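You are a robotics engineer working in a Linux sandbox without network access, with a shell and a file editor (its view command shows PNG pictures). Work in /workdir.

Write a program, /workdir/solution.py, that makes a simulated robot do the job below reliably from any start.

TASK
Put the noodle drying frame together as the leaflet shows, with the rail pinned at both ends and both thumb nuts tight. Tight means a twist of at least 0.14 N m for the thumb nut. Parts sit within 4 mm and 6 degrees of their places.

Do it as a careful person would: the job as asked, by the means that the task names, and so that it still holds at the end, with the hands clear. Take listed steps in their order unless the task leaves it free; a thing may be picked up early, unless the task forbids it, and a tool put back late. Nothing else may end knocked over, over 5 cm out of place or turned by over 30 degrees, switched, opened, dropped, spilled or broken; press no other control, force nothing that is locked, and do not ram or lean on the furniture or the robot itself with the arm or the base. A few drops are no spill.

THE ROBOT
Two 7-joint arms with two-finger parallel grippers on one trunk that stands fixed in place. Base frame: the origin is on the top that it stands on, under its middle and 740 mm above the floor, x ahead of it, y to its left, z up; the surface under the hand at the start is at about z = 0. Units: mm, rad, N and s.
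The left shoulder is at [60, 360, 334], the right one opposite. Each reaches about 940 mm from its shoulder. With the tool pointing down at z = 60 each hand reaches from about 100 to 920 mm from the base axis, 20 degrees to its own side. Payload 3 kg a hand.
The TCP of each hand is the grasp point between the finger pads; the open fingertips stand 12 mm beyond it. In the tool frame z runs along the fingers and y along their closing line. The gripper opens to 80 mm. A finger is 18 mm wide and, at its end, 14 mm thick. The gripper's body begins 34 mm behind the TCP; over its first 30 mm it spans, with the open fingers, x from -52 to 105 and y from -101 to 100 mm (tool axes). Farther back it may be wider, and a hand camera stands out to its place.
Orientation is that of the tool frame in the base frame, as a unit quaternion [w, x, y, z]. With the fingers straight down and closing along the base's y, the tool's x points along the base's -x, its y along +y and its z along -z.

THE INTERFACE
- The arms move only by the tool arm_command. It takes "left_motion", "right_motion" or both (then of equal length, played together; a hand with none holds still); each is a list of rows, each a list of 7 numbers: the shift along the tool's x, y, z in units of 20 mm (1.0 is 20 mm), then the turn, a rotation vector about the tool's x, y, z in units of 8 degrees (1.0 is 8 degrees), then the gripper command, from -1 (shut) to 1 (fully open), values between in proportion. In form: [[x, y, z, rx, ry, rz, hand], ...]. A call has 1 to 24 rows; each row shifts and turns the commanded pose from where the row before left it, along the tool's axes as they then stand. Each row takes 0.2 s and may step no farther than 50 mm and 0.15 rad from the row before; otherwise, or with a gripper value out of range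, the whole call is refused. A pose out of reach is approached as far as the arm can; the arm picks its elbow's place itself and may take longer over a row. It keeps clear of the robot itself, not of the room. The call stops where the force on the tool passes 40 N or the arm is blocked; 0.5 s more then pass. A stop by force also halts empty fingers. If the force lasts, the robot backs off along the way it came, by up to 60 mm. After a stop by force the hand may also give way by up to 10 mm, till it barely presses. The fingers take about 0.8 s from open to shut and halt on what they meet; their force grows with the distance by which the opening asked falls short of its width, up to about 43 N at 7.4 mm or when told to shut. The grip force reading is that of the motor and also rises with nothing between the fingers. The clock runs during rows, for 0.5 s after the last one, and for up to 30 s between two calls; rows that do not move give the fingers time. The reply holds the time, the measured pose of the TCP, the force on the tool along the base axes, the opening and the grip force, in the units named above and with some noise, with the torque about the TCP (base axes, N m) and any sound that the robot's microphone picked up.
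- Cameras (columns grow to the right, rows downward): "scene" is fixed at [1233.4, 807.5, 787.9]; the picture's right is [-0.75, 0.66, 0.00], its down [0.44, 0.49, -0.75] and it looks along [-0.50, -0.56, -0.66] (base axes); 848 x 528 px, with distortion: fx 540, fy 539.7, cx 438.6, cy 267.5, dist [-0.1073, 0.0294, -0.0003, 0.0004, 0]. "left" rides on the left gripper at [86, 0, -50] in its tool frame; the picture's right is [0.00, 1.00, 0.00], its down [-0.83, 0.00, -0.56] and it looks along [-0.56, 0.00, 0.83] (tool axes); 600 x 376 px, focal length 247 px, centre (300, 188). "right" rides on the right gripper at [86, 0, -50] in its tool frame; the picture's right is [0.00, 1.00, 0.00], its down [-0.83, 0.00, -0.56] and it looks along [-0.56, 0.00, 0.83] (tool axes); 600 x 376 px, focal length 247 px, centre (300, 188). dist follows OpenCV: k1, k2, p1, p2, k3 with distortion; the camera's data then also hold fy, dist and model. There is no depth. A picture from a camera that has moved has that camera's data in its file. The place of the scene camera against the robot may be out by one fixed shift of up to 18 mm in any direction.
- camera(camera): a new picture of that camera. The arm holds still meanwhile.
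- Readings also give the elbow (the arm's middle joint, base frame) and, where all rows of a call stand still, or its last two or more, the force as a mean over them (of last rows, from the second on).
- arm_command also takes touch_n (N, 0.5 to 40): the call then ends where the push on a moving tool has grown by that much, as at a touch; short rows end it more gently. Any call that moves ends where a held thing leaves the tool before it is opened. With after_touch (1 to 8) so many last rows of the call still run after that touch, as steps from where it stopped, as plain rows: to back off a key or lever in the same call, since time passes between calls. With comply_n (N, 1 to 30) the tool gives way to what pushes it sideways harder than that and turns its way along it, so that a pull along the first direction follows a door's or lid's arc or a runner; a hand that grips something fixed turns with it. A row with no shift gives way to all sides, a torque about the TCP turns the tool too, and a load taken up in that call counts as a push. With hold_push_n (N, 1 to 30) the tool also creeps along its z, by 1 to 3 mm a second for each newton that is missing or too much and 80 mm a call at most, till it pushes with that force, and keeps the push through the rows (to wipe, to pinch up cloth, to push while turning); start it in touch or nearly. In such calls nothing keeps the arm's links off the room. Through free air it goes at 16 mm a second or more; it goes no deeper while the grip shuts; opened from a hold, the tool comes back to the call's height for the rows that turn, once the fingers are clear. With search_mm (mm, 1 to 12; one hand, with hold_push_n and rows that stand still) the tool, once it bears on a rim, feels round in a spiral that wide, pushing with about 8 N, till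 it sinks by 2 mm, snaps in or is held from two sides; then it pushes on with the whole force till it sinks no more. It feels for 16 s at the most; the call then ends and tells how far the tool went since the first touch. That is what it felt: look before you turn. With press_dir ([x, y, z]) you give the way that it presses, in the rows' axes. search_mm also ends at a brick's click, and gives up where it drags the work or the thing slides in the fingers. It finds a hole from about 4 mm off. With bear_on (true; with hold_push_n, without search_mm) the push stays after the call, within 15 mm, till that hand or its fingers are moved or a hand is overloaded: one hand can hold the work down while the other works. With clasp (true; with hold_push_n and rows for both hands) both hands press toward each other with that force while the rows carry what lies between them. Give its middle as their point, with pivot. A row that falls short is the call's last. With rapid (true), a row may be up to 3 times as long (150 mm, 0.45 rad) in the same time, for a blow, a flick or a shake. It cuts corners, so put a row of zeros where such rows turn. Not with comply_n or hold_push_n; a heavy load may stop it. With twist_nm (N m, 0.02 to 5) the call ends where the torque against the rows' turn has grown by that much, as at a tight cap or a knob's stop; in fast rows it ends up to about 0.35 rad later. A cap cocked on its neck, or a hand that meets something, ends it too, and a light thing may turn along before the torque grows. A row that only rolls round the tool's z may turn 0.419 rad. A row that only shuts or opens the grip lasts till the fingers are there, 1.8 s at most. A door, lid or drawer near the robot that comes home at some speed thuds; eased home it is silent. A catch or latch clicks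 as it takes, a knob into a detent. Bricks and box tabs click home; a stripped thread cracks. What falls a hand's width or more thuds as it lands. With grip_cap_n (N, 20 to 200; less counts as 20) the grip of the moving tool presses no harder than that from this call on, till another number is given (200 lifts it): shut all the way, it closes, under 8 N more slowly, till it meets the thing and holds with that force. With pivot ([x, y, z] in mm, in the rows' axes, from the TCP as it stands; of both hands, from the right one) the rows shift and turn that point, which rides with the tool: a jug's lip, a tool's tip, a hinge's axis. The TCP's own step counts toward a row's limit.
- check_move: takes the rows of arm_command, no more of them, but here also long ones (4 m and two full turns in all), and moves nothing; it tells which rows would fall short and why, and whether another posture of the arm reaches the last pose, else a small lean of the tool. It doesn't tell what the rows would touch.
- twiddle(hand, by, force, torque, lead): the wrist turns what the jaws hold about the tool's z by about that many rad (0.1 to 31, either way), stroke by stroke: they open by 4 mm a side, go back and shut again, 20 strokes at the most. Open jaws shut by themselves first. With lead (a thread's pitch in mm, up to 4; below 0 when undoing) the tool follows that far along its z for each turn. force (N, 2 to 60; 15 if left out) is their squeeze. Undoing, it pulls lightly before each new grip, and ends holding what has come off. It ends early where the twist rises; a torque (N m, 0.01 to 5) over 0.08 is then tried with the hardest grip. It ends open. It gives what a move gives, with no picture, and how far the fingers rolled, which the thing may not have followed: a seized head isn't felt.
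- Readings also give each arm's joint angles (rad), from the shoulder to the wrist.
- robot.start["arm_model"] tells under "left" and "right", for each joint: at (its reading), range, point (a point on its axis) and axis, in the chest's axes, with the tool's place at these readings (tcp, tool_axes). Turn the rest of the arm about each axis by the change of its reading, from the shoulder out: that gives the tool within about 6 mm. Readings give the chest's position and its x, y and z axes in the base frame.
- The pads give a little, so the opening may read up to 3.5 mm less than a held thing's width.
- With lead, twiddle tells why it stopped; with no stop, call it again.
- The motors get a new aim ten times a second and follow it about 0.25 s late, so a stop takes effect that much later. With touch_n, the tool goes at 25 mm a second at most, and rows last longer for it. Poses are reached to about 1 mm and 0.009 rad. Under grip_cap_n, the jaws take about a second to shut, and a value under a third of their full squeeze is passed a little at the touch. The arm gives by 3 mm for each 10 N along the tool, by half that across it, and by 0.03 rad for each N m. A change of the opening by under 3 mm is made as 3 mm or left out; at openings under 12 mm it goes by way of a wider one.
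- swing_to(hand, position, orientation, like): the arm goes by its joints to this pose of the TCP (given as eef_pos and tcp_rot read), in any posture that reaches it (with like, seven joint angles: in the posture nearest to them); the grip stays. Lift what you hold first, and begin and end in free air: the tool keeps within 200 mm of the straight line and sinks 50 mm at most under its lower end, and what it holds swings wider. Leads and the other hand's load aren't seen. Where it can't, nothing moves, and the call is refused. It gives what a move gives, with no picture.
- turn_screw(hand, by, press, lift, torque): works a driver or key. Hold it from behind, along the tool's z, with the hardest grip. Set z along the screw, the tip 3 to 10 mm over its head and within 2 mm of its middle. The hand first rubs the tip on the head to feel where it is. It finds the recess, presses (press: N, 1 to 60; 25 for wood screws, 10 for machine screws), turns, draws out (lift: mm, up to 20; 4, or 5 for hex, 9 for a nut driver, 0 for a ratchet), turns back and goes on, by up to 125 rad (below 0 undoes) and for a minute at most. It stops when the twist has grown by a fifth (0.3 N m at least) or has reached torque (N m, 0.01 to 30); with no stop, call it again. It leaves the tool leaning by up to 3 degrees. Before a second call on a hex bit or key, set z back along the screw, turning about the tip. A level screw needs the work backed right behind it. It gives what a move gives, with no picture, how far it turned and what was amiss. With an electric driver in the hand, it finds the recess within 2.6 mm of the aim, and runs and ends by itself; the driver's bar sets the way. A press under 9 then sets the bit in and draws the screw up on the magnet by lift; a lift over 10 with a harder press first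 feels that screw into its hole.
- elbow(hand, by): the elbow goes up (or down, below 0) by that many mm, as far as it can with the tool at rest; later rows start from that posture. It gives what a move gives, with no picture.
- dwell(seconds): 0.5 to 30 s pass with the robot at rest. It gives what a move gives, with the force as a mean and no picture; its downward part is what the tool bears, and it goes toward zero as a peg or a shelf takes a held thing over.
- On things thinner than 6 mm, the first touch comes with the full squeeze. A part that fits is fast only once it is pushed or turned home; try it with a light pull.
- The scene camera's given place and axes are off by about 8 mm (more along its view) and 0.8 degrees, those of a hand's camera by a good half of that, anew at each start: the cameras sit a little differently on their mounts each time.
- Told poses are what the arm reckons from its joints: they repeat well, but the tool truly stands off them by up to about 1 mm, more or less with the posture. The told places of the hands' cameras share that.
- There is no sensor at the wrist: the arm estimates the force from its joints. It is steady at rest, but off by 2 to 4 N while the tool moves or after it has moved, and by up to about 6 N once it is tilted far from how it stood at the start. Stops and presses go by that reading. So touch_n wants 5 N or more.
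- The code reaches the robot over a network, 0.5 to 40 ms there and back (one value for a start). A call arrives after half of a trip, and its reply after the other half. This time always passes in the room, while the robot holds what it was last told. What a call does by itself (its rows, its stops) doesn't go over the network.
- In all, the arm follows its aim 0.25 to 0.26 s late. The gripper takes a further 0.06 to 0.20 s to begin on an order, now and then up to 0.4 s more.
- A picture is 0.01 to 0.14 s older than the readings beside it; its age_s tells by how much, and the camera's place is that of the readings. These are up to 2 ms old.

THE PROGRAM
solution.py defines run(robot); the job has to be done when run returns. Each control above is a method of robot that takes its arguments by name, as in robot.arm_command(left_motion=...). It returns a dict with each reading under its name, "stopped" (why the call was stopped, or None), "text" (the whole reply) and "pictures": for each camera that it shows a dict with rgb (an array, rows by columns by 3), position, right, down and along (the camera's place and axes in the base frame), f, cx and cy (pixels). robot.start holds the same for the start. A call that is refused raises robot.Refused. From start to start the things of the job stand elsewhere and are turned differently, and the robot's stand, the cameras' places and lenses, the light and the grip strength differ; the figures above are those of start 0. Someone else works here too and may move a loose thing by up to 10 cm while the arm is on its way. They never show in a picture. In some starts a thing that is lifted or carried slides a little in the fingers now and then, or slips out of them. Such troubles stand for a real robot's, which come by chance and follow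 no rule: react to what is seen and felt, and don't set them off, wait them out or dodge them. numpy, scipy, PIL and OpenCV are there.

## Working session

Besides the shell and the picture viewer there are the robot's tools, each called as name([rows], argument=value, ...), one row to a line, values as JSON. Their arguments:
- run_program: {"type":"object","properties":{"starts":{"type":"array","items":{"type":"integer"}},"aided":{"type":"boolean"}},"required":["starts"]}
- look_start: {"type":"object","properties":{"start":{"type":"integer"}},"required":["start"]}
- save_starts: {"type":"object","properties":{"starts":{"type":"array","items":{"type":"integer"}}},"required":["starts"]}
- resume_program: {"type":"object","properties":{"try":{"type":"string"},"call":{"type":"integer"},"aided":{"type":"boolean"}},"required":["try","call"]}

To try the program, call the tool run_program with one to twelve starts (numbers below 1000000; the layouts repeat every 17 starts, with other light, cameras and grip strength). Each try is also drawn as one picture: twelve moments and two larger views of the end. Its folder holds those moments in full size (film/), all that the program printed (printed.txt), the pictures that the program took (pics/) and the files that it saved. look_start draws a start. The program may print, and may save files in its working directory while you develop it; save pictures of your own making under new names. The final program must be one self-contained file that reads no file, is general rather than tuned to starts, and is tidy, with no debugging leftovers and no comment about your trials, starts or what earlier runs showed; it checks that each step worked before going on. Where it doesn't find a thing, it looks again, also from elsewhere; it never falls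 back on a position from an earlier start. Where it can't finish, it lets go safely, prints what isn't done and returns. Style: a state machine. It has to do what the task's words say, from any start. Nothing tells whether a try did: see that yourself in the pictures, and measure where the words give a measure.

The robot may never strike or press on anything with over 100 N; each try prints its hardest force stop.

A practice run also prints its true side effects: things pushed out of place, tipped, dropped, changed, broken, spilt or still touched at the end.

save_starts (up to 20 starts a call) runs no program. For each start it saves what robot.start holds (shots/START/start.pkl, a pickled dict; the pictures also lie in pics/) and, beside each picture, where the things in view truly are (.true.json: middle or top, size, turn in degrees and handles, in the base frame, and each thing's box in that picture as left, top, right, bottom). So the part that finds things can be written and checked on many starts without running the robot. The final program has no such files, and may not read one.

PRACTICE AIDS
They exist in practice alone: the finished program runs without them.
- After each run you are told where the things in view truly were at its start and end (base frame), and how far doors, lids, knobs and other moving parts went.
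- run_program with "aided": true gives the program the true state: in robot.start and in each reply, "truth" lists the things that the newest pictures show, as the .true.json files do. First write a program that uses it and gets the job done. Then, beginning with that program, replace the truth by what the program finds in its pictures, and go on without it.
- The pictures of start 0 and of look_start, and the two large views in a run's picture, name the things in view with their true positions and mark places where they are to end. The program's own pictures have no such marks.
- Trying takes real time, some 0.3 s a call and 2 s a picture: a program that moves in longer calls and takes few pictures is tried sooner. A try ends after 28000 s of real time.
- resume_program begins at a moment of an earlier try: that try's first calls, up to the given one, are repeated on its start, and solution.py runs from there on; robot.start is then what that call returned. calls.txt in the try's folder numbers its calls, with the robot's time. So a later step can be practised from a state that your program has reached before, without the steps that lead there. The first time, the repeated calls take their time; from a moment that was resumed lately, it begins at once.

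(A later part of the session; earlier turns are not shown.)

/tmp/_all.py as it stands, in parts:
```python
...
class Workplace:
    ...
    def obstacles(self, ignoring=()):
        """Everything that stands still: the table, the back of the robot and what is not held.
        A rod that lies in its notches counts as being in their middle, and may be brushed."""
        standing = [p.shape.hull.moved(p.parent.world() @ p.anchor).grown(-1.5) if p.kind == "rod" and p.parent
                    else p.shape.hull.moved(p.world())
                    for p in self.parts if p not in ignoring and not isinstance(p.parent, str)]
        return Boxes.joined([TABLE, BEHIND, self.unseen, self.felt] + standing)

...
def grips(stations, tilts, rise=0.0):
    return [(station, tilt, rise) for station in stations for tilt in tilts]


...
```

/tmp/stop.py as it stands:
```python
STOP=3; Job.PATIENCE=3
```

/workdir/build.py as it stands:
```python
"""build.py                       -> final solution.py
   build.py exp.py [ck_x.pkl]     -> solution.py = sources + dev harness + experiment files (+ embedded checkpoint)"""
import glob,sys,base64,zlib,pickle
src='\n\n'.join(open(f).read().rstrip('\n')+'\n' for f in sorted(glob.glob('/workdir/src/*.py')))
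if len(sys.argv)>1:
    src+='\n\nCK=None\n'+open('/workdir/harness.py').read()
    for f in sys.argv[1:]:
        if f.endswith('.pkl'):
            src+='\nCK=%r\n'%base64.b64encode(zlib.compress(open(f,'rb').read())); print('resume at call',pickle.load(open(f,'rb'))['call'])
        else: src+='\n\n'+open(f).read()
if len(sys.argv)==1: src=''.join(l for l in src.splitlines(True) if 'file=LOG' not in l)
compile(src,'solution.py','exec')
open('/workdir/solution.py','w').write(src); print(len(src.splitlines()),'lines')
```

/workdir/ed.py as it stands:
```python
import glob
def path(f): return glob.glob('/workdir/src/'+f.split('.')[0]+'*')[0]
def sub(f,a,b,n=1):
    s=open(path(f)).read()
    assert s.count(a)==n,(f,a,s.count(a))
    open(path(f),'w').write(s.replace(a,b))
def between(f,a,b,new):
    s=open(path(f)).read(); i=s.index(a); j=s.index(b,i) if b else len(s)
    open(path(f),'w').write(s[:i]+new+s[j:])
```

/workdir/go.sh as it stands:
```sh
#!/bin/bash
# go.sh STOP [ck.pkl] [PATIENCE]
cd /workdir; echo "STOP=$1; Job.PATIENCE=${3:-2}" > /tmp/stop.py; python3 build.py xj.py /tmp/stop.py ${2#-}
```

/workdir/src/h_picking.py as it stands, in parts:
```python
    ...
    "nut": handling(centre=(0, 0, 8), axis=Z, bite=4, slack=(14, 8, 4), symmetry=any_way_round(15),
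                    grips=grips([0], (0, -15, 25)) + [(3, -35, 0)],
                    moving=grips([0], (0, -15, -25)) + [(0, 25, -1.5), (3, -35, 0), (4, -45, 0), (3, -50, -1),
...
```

```bash
cd /workdir && sed -n 168,226p runs/039_start98/log.txt | grep -v "= v\|swing" | cut -c1-200; echo ======; sed -n 900,1000p runs/039_start86/log.txt | grep -v "= v\|swing\|inspect" | cut -c1-200
```

```text
  over [-3.6 -3.9 32.3] [ 1.9 -1.9 -0.8]
#111 t=215.0 arm_c l [620.4, -2.8, 103.9] F[4.0, -3.0, 4.6] gap 45.6 {'touch_n': 12, 'rows': 24} 
#112 t=215.9 arm_c l [620.5, -2.7, 103.9] F[2.9, -2.1, 9.2] gap 45.6 {'touch_n': 12, 'rows': 2} 
entered upright False [-1.3 -2.1 21.9] [ 2.9 -2.1  9.2]
#113 t=217.4 arm_c l [619.5, 3.6, 123.2] F[3.8, -2.9, -3.0] gap 45.6 {'rows': 5} 
#118 camera left
#119 camera right
  grip upright 0.87 173
  fit plank 0.96/175 upright 0.92/195
  aim inhand [-46.2   -0.01  27.31  -0.04 110.13   0.06] host [634.98 103.56  -2.38   0.01  -0.02  80.88]
#120 t=227.0 arm_c l [629.9, -17.9, 110.4] F[0.6, -1.7, -1.5] gap 45.6 {'rows': 8} 
  over [-4.  -4.8 32. ] [ 0.6 -1.7 -1.5]
#121 t=231.9 arm_c l [621.3, -4.1, 103.8] F[1.1, -2.1, -2.2] gap 45.6 {'touch_n': 12, 'rows': 24} STOP the force on the tool changed by a
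entered upright True [-0.9 -2.6 25.2] [ 1.1 -2.1 -2.2]
#122 t=233.2 arm_c l [618.8, 3.1, 119.2] F[4.0, -1.3, -3.1] gap 45.6 {'rows': 3} 
#123 camera left
#124 camera right
  grip upright 0.89 179
  fit plank 0.95/174 upright 0.89/200
  aim inhand [-46.66   0.04  27.03  -0.04 109.73  -0.02] host [634.72 103.3   -2.69   0.01  -0.01  81.04]
#125 t=235.5 arm_c l [631.2, -17.8, 110.5] F[2.4, -2.3, -3.2] gap 45.6 {'rows': 8} 
  over [-3.8 -5.3 32.3] [ 2.4 -2.3 -3.2]
#126 t=239.8 arm_c l [624.9, -7.4, 105.0] F[1.4, 0.1, -1.2] gap 45.6 {'touch_n': 12, 'rows': 24} STOP the force on the tool changed by a
entered upright True [-1.7 -4.1 26.3] [ 1.4  0.1 -1.2]
#127 t=241.1 arm_c l [618.9, 2.4, 119.5] F[3.0, -1.3, -4.2] gap 45.6 {'rows': 4} 
#128 camera left
#129 camera right
  grip upright 0.9 182
  fit plank 0.95/175 upright 0.90/202
  aim inhand [-46.79   0.09  26.57   0.   109.21  -0.09] host [634.91 102.89  -2.59   0.01  -0.01  81.19]
#130 t=243.4 arm_c l [629.7, -18.1, 110.5] F[2.1, -0.4, -3.0] gap 45.6 {'rows': 8} 
  over [-3.9 -3.4 32.3] [ 2.1 -0.4 -3. ]
#131 t=247.8 arm_c l [623.7, -7.0, 104.2] F[0.0, -1.2, -1.1] gap 45.6 {'touch_n': 12, 'rows': 24} STOP the force on the tool changed by a
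entered upright True [-0.8 -2.9 25.5] [ 0.  -1.2 -1.1]
#132 t=249.1 arm_c l [619.1, 2.4, 119.1] F[0.9, -2.0, -2.8] gap 45.6 {'rows': 4} 
#133 camera left
#134 camera right
  grip upright 0.89 181
  fit plank 0.96/174 upright 0.89/202
  aim inhand [-47.07   0.07  26.35  -0.01 108.88  -0.12] host [634.95 102.83  -2.68   0.01  -0.01  81.2 ]
#135 t=251.4 arm_c l [631.1, -17.5, 110.7] F[1.9, -1.4, -3.7] gap 45.6 {'rows': 8} 
  over [-2.9 -4.9 32.4] [ 1.9 -1.4 -3.7]
#136 t=256.8 arm_c l [620.5, -3.0, 97.4] F[4.1, -1.7, -3.7] gap 45.6 {'touch_n': 12, 'rows': 24} 
#137 t=257.7 arm_c l [620.5, -3.1, 94.5] F[4.9, -1.2, -1.8] gap 45.6 {'touch_n': 12, 'rows': 2} 
entered upright False [-0.3 -2.1 16.1] [ 4.9 -1.2 -1.8]
#138 t=259.2 arm_c l [620.2, -3.0, 78.1] F[2.4, 0.1, 0.4] gap 45.6 {'touch_n': 10, 'rows': 5} 
home [-0.4 -1.6 -0.3] [2.4 0.1 0.4]
======
STATE choose
PLAN nut left 0.05 [480. 626.   0.] [   0.      0.     16.     31.26 -177.27   -0.  ] False cpu 159.0
STATE pick
#490 camera left
#491 camera scene
#492 t=847.4 arm_c l [480.5, 625.3, 61.7] F[1.1, -0.5, 2.3] gap 38.8 {'rows': 4} 
#493 t=850.8 arm_c l [479.6, 625.4, 16.3] F[1.7, 0.4, 0.4] gap 38.8 {'touch_n': 15, 'rows': 11} 
#494 t=852.1 arm_c l [479.6, 625.4, 16.3] F[1.7, 0.2, 0.6] gap 0.0 {'rows': 2} 
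#495 t=853.4 arm_c l [479.5, 625.4, 16.2] F[1.7, 0.2, 0.4] gap 39.0 {'rows': 2} 
TROUBLE the fingers missed the nut
STATE recover
#496 t=854.9 dwell r [329.9, -719.4, 380.0] F[-0.7, 0.6, 1.6] gap 80.0 {'seconds': 1} 
#497 t=857.2 arm_c l [479.9, 625.5, 56.4] F[2.9, -0.4, 0.3] gap 39.0 {'touch_n': 20, 'rows': 5} 
  SWING from [-0.634, 0.394, 0.059, 2.391, -0.072, 0.354, -0.166] like [-0.49  0.29  0.2   2.06 -0.04  0.84  0.15] to [617. 522. 197.] got [-0.426, 0.283, 0.141, 2.058, -0.012, 0.843, 0.134]
  SWING from [-0.309, 0.176, 0.318, 1.723, 0.002, 1.332, 0.463] like [ 0.04  0.34  0.55  1.54 -0.05  1.47  1.15] to [592.  46. 375.] got [0.096, 0.326, 0.478, 1.538, -0.028, 1.466, 1.129]
#501 t=864.5 arm_c l [592.2, 46.8, 375.2] F[2.5, 1.3, 1.6] gap 80.0 {'rows': 2} 
#502 camera left
#505 camera left
#506 camera scene
  fit plank 0.99/174 upright 0.95/44,0.91/59 rail 0.92/171 arm 0.97/247,0.96/296 pin 0.91/10 nut 0.89/45
LOOSE nut [479.95 625.64   0.48   0.    -0.01   0.  ] [473.95 619.64   0.48   0.    -0.01   0.  ]
GONE nut [473.95 619.64   0.48   0.    -0.01   0.  ]
  skew [np.float64(-0.24), np.float64(-0.25), np.float64(0.07), np.float64(-0.07)]
STATE choose
#509 camera left
#511 camera left
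#512 camera scene
SEEK 473.9480506693435 619.6350443267103 [('upright', [115.95, 0.08, 28.25, -0.16, 0.12, -0.25], 0.95), ('nut', [403.27, 613.52, 0.0, 0.0, -0.0, 0.0], 0.96)] []
PLAN nut left 0.37 [403.27 613.52   0.  ] [   0.      0.     16.     90.   -155.88   -0.  ] False cpu 165.4
STATE pick
#516 camera left
#517 camera scene
#518 t=882.0 arm_c l [404.5, 612.7, 61.5] F[0.4, -0.4, 1.2] gap 39.2 {'rows': 4} 
#519 t=884.7 arm_c l [404.0, 612.8, 16.0] F[1.2, 2.4, 2.2] gap 39.2 {'touch_n': 15, 'rows': 11} 
#520 t=886.0 arm_c l [404.0, 612.8, 16.0] F[1.4, 2.3, 2.5] gap 23.5 {'rows': 2} 
#521 t=887.3 arm_c l [403.7, 612.5, 70.7] F[1.1, 1.0, 0.2] gap 23.5 {'rows': 4} 
STATE join
#522 camera left
  grip nut 0.92 64
  SWING from [-0.579, 0.229, -0.047, 2.628, 0.033, 0.288, 0.391] like [-0.22  0.17  0.01  2.24  0.01  0.73  0.37] to [589. 472. 193.] got [-0.379, 0.178, 0.087, 2.335, -0.026, 0.6, 0.41]
TROUBLE the nut has slipped out of the fingers
STATE recover
#524 t=890.6 dwell r [329.7, -719.8, 379.2] F[-1.1, 0.0, 1.1] gap 80.0 {'seconds': 1} 
#525 t=891.5 arm_c l [553.6, 518.2, 157.7] F[0.7, -0.6, 0.2] gap 0.0 {'touch_n': 20, 'rows': 2} 
  SWING from [-0.126, 0.152, 0.255, 1.752, 0.007, 1.321, 0.754] like [ 0.1   0.33  0.48  1.54 -0.03  1.47  1.13] to [592.  46. 376.] got [0.155, 0.318, 0.403, 1.534, -0.003, 1.468, 1.114]
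#529 t=899.1 arm_c l [592.3, 46.3, 375.5] F[1.6, 0.5, 2.6] gap 80.0 {'rows': 2} 
#530 camera left
#533 camera left
#534 camera scene
  fit plank 0.99/160 upright 0.92/32,0.85/48 rail 0.89/182 arm 0.96/248,0.97/249 pin 1.00/3,0.96/10 nut 0.89/46
  skew [np.float64(-0.14), np.float64(-0.23), np.float64(0.06), np.float64(-0.1)]
STATE choose
```

```bash
cd /workdir && sed -n 612,720p runs/039_start88/log.txt | grep -v "swing\|inspect" | cut -c1-200; echo =====; sed -n 445,462p runs/039_start94/log.txt | cut -c1-200; grep -n -B12 "no clear way" runs/039_start89/log.txt | cut -c1-200
```

```text
#339 camera right
   = v104r
#340 camera scene
   = v105s
#341 t=459.1 arm_c r [810.6, -43.6, 64.1] F[-1.5, -1.3, 1.2] gap 38.3 {'rows': 4} 
#342 t=461.8 arm_c r [810.8, -43.8, 19.1] F[-1.0, -1.1, 1.6] gap 38.3 {'touch_n': 15, 'rows': 11} 
#343 t=462.9 arm_c r [810.8, -43.8, 19.1] F[-0.9, -1.1, 1.7] gap 24.3 {'rows': 2} 
#344 t=464.2 arm_c r [810.9, -45.1, 73.0] F[0.4, -0.3, -0.5] gap 24.3 {'rows': 4} 
STATE join
#345 camera right
   = v106r
#349 camera right
   = v107r
TROUBLE the nut does not sit in the fingers as it should
STATE recover
#350 t=469.9 dwell r [572.0, 228.0, 266.5] F[-1.3, -1.2, 0.0] gap 24.3 {'seconds': 1} 
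  SWING from [0.278, 0.375, -0.12, 1.932, -0.407, 0.12, -1.758] like [ 0.51  0.11 -0.26  2.16 -0.29  0.21 -1.62] to [ 695. -187.  346.] got [0.445, 0.106, -0.199, 2.162, -0.297, 0.216, -1.611]
  SWING from [0.709, -0.162, -0.374, 2.393, -0.204, 0.314, -1.442] like [ 0.92 -0.09 -0.29  2.25 -0.15  0.62 -1.24] to [529. -30. 346.] got [0.826, -0.089, -0.199, 2.255, -0.14, 0.616, -1.246]
#357 camera right
   = v108r
  SWING from [0.826, -0.089, -0.199, 2.255, -0.14, 0.616, -1.246] like [ 0.59 -0.12 -0.2   2.2  -0.39  0.74 -1.41] to [ 600. -167.  377.] got [0.679, -0.117, -0.283, 2.196, -0.396, 0.74, -1.41]
#364 camera right
   = v109r
#365 camera scene
   = v110s
  fit plank 1.00/223 upright 0.92/81,0.83/87 rail 0.93/132 arm 0.96/255,0.95/337 pin 0.93/12,0.89/3
  skew [np.float64(-0.14), np.float64(-0.33), np.float64(-0.28), np.float64(-0.02)]
STATE choose
STATE join
#366 camera right
   = v111r
#369 camera right
   = v112r
TROUBLE the nut does not sit in the fingers as it should
STATE recover
#370 t=494.8 dwell r [571.3, 228.8, 266.2] F[-1.6, -0.8, 0.4] gap 22.7 {'seconds': 1} 
  SWING from [0.419, 0.218, -0.216, 1.831, -0.422, 0.405, -2.29] like [ 0.56  0.03 -0.28  2.02 -0.33  0.54 -1.75] to [ 692. -191.  414.] got [0.483, 0.03, -0.209, 2.025, -0.33, 0.536, -1.747]
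#376 camera right
   = v113r
  SWING from [0.906, -0.091, -0.278, 2.253, -0.15, 0.621, -1.241] like [ 0.65 -0.06 -0.26  2.08 -0.54  0.98 -2.05] to [ 608. -199.  380.] got [0.773, -0.059, -0.374, 2.084, -0.548, 0.986, -2.044]
  SWING from [0.773, -0.059, -0.374, 2.084, -0.548, 0.986, -2.044] like [ 0.4  -0.02 -0.24  1.91 -0.93  1.34 -2.86] to [ 633. -412.  463.] got [0.623, -0.028, -0.457, 1.915, -0.927, 1.344, -2.857]
  SWING from [0.623, -0.028, -0.457, 1.915, -0.927, 1.344, -2.857] like [ 0.31 -0.01 -0.18  1.69 -0.75  1.46 -2.69] to [ 637. -421.  537.] got [0.595, -0.014, -0.464, 1.693, -0.757, 1.459, -2.693]
#385 camera right
   = v114r
#386 camera scene
   = v115s
  fit plank 1.00/222 upright 0.92/81,0.86/85 rail 0.93/132 arm 0.96/254,0.95/337 pin 0.89/12,1.00/3
  skew [np.float64(-0.1), np.float64(-0.36), np.float64(-0.27), np.float64(-0.03)]
STATE choose
STATE put_aside
#390 camera right
   = v116r
#391 t=527.3 arm_c r [693.1, -94.7, 21.0] F[-1.3, -1.0, 1.2] gap 22.7 {'touch_n': 7, 'rows': 14} STOP the force on the tool changed by a
#392 t=528.4 arm_c r [693.0, -94.6, 21.0] F[-0.8, -1.3, 0.5] gap 36.7 {'rows': 2} 
#393 t=530.0 arm_c r [671.0, -100.3, 53.5] F[-1.2, -0.9, -0.2] gap 36.7 {'rows': 5} 
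#394 t=531.5 arm_c r [671.0, -100.0, 53.3] F[-1.2, -1.0, -0.1] gap 79.9 {'rows': 2} 
#395 camera right
   = v117r
#396 camera scene
   = v118s
STATE choose
=====
#248 t=393.2 swing l [494.6, 567.2, 311.3] F[0.5, -1.2, 0.1] gap 79.7 {'dq': 0.006} 
#249 t=394.4 swing l [420.9, 653.4, 344.9] F[1.8, 0.1, 0.7] gap 79.7 {'dq': 0.01} 
#250 t=395.6 swing l [330.1, 719.5, 380.2] F[0.9, -0.4, 0.9] gap 79.7 {'dq': 0.01} 
#251 t=396.9 arm_c r [669.3, -17.0, 142.1] F[-1.0, 1.5, 2.2] gap 80.0 {'rows': 2} 
#252 t=397.8 swing r [666.6, -24.4, 160.1] F[0.2, 1.3, 2.2] gap 80.0 {'dq': 0.009} 
#253 camera right
   = v083r
#254 camera scene
   = v084s
  fit plank 0.99/226 upright 0.91/57,0.91/151 rail 0.81/122
REACH rail right 0.15 [-23.06  -0.19  -0.1 ] [-157.     -0.      7.18    0.    155.03    0.01]
  yaws before [('ank', 153.0, -88.0), ('ght', 269.0, -88.0), ('arm', 688.0, -97.0), ('ght', 39.0, -88.0), ('arm', 567.0, -82.0), ('nut', -58.0, -112.0), ('nut', 627.0, -145.0)]
#255 t=399.5 arm_c r [666.8, -26.2, 149.8] F[-1.1, 1.4, 4.9] gap 34.2 {'rows': 4} 
#256 t=402.2 arm_c r [666.3, -25.3, 105.1] F[-1.7, 0.7, 4.0] gap 34.2 {'touch_n': 15, 'rows': 11} 
#257 t=403.6 arm_c r [666.3, -25.3, 105.1] F[-1.8, 0.7, 4.0] gap 0.0 {'rows': 2} 
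#258 t=404.9 arm_c r [666.3, -25.3, 105.1] F[-1.8, 0.7, 3.9] gap 33.9 {'rows': 2} 
TROUBLE the fingers missed the rail
STATE recover
763-#422 camera left
764-   = v137l
765-#423 camera right
766-   = v138r
767-#424 camera scene
768-   = v139s
769-  fit plank 0.98/277 upright 0.86/285,0.87/67 rail 0.86/188 pin 0.91/7,0.90/51
770-seated pin [ 0.76 -0.03 -0.19  0.23  1.   -0.  ] host [-1.04  0.14 97.94 -0.15  0.14 -0.08]
771-STATE choose
772-CHECKPOINT 05 call 424 cpu 171.9
773-PLAN arm left 1.1 [480. 410.   0.] [   0.      0.     16.61 -120.95 -120.95  -12.71] False cpu 174.0
774-STATE pick
775:TROUBLE no clear way for the right arm
```

```bash
cd /workdir && grep -n -e SURVEY -e "aim inhand" -e "^seated" -e "^home" -e "^entered" runs/039_start98/log.txt | head -40 | cut -c1-200; grep -h -m1 "aim inhand" runs/039_*/log.txt runs/036_*/log.txt | sed 's/.*host//' ; grep -c "entered upright" runs/039_*/log.txt runs/036_*/log.txt | cut -d: -f2 | tr '\n' ' '; grep -n "def calibrate" -A45 src/d_finding.py
```

```text
64:SURVEY 10 plank 0.98/1678 block 0.91/476 upright 0.97/675,0.96/672 rail 0.97/1046 arm 0.98/267,0.61/154 rod 0.97/268,0.90/790,0.96/287,0.95/431,0.89/651,0.85/534 pin 0.90/178,0.94/215 nut 0.98/127,
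166:  aim inhand [-47.41  -0.04  27.73  -0.07 110.11   0.07] host [635.33 103.39   0.02  -0.     0.    80.88]
171:entered upright False [-1.3 -2.1 21.9] [ 2.9 -2.1  9.2]
183:  aim inhand [-46.2   -0.01  27.31  -0.04 110.13   0.06] host [634.98 103.56  -2.38   0.01  -0.02  80.88]
187:entered upright True [-0.9 -2.6 25.2] [ 1.1 -2.1 -2.2]
195:  aim inhand [-46.66   0.04  27.03  -0.04 109.73  -0.02] host [634.72 103.3   -2.69   0.01  -0.01  81.04]
199:entered upright True [-1.7 -4.1 26.3] [ 1.4  0.1 -1.2]
207:  aim inhand [-46.79   0.09  26.57   0.   109.21  -0.09] host [634.91 102.89  -2.59   0.01  -0.01  81.19]
211:entered upright True [-0.8 -2.9 25.5] [ 0.  -1.2 -1.1]
219:  aim inhand [-47.07   0.07  26.35  -0.01 108.88  -0.12] host [634.95 102.83  -2.68   0.01  -0.01  81.2 ]
224:entered upright False [-0.3 -2.1 16.1] [ 4.9 -1.2 -1.8]
226:home [-0.4 -1.6 -0.3] [2.4 0.1 0.4]
237:seated upright [ 0.25  0.32 -0.86  0.02  0.17  0.16] host [636.35 101.83  -0.21   0.    -0.03  81.48]
272:  aim inhand [-48.31   0.    27.63  -0.08 110.     0.08] host [636.28 101.74  -0.    -0.     0.    81.34]
277:entered upright False [-1.3 -1.  16.5] [ 3.9 -0.1 -3.1]
279:home [-0.7 -0.9  1.1] [ 1.8 -1.4  1.1]
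288:seated upright [-0.44  0.25 -0.06 -0.   -0.12 -0.44] host [637.09 101.23   0.18   0.    -0.    81.04]
471:seated rail [-2.09  0.27  0.27  0.05 -0.13  0.01] host [636.42 100.46  -0.35   0.01  -0.02  81.16]
509:  aim inhand [-10.2    0.11  16.24   5.36 120.82   3.03] host [-0.81  0.38 98.42  0.05  0.07 -0.03]
513:entered pin False [ 0.6 -0.4 23.2] [ 0.4 -2.5 -0.5]
515:home [ 1.  -0.7  1.1] [ 0.  -0.9  3.1]
526:seated pin [ 0.04 -0.39  0.23  0.06  0.56  0.  ] host [-0.34  0.15 98.28  0.09  0.05 -0.04]
593:  aim inhand [  -9.17    0.12   19.07 -159.85    7.27  -77.36] host [-1.51  0.5  97.97 -0.13 -0.03 -0.03]
597:entered pin False [ 1.1  0.3 23.1] [ 1.9  1.  -4.7]
599:home [1.1 0.1 0.6] [ 0.  -1.2 -2.2]
608:seated pin [-0.64  0.17 -1.21 -0.05 -0.76  0.  ] host [ 1.36  0.34 98.1   0.11  0.05 -0.17]
638:  aim inhand [   0.02    0.15   14.7  -127.32 -127.22    0.19] host [-115.99   -0.04   28.01   -0.06    0.26   -0.22]
642:entered arm False [ 0.3 -0.  11. ] [ 0.4 -0.1  0. ]
644:home [-0.  -0.1  1.5] [-1.8  0.   3.8]
653:seated arm [ 0.11 -0.35  1.09 -0.06 -0.45  0.03] host [-115.79   -0.16   27.69   -0.05    0.33   -0.16]
680:  aim inhand [ -12.72   -0.01   15.93 -126.24 -126.08    1.86] host [115.96   0.02  28.    -0.09   0.07   0.22]
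684:entered arm False [ 1.3  0.7 10.9] [-0.6  1.4 -1. ]
686:home [0.6 0.4 0.7] [-1.5 -0.5 -0.1]
695:seated arm [ 0.08  0.22  0.1  -0.18  0.16  0.35] host [115.99   0.04  28.18  -0.02  -0.12   0.3 ]
725:  aim inhand [   1.51   -0.08   13.55 -131.64  121.14   -1.8 ] host [-115.97   -0.02   28.37    0.34    0.29   -0.06]
729:entered nut False [-0.2 -0.   8.6] [-0.4 -0.1 -1. ]
731:home [ 0.  -0.5  8.5] [-0.4 -0.5  3.3]
745:  aim inhand [   0.99   -0.01   14.01 -131.59  121.09   -1.94] host [-115.65   -0.06   28.44    0.3     0.11   -0.37]
749:entered nut False [ 0.5 -0.5  8. ] [ 1.1 -0.3 -2.7]
751:home [ 0.6 -0.7  8. ] [ 0.4 -0.5  1.3]
 [641.5  120.48   0.02  -0.     0.    83.92]
 [630.8  127.76  -0.06   0.    -0.    84.25]
 [644.52 156.82   0.     0.     0.    82.5 ]
 [562.39 116.26  -0.04  -0.    -0.    85.54]
 [ 384.61 -126.97    0.      0.      0.     95.7 ]
 [590.45 136.91  -0.01  -0.    -0.   104.32]
 [642.42 164.53   0.01  -0.    -0.    97.42]
 [642.45 237.19  -0.02  -0.    -0.    94.51]
 [659.02 154.01  -0.01   0.     0.    92.  ]
 [646.59  81.99   0.02  -0.    -0.    94.13]
 [635.33 103.39   0.02  -0.     0.    80.88]
 [581.77 142.92   0.    -0.    -0.    92.43]
 [645.07 156.02  -0.03   0.    -0.    82.45]
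 [562.85 117.79  -0.05  -0.    -0.    85.61]
 [ 384.85 -127.      0.      0.      0.     95.7 ]
 [642.84 236.42  -0.03   0.    -0.    94.59]
 [623.8  222.41   0.01  -0.     0.    98.03]
 [660.   152.96   0.    -0.     0.    91.95]
 [639.44 272.86   0.     0.     0.    92.57]
 [646.22  83.11  -0.     0.    -0.    94.22]
 [572.65 166.21   0.01  -0.     0.    78.05]
 [635.4  103.05   0.     0.     0.    80.81]
 [566.98  78.32   0.01   0.     0.    82.69]
 [596.65 170.41   0.     0.     0.    76.9 ]
2 2 1 2 2 2 2 2 2 2 6 2 2 2 2 2 2 2 2 2 2 3 2 2 253:def calibrate(views, plank, others):
254-    """Corrects the cameras' mounts so that all views agree about the plank."""
255-    matches = []
256-    for view in views:
257-        seen = Part("plank", plank.local)
258-        doubt = 10 + 0.075 * apart(view.camera, plank.local)[0]
259-        search_in(view.camera, [view], seen, others, (doubt, doubt, 20, 0, 0, 2))
260-        result = fit([view], [seen], {seen: ROUGH}, others, (5, 4, 2.5, 1.5))
261-        if result.share(seen) > 0.7:
262-            result.matches[0].part = plank
263-            matches += result.matches
264-    if matches:
265-        fit(views, [plank], {plank: FLAT, **camera_leeway(views)}, others, (40, 12, 4, 1.5), matches)
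266-    return {m.view for m in matches}
267-
268-
269-def camera_leeway(views):
270-    free = {}
271-    for view in views:
272-        if view.mount.parent:
273-            free[view.mount] = (6, 6, 6, 0.6, 0.6, 0.6)
274-            free[view.tools[view.mount.parent]] = (0.5, 0.5, 0.5, 0.08, 0.08, 0.08)
275-        else:
276-            free[view.mount] = (15, 15, 15, 0.9, 0.9, 0.9)
277-    return free
```

```bash
cd /workdir && cat > e_.py <<'E'
from ed import *
sub('h_','grips=grips([0], (0, -15, 25)) + [(3, -35, 0)],','grips=grips([0], (0, -15, 25)) + [(3, -30, 0)],')
E
python3 e_.py && ./go.sh 15 - 8
```

```text
2826 lines
```

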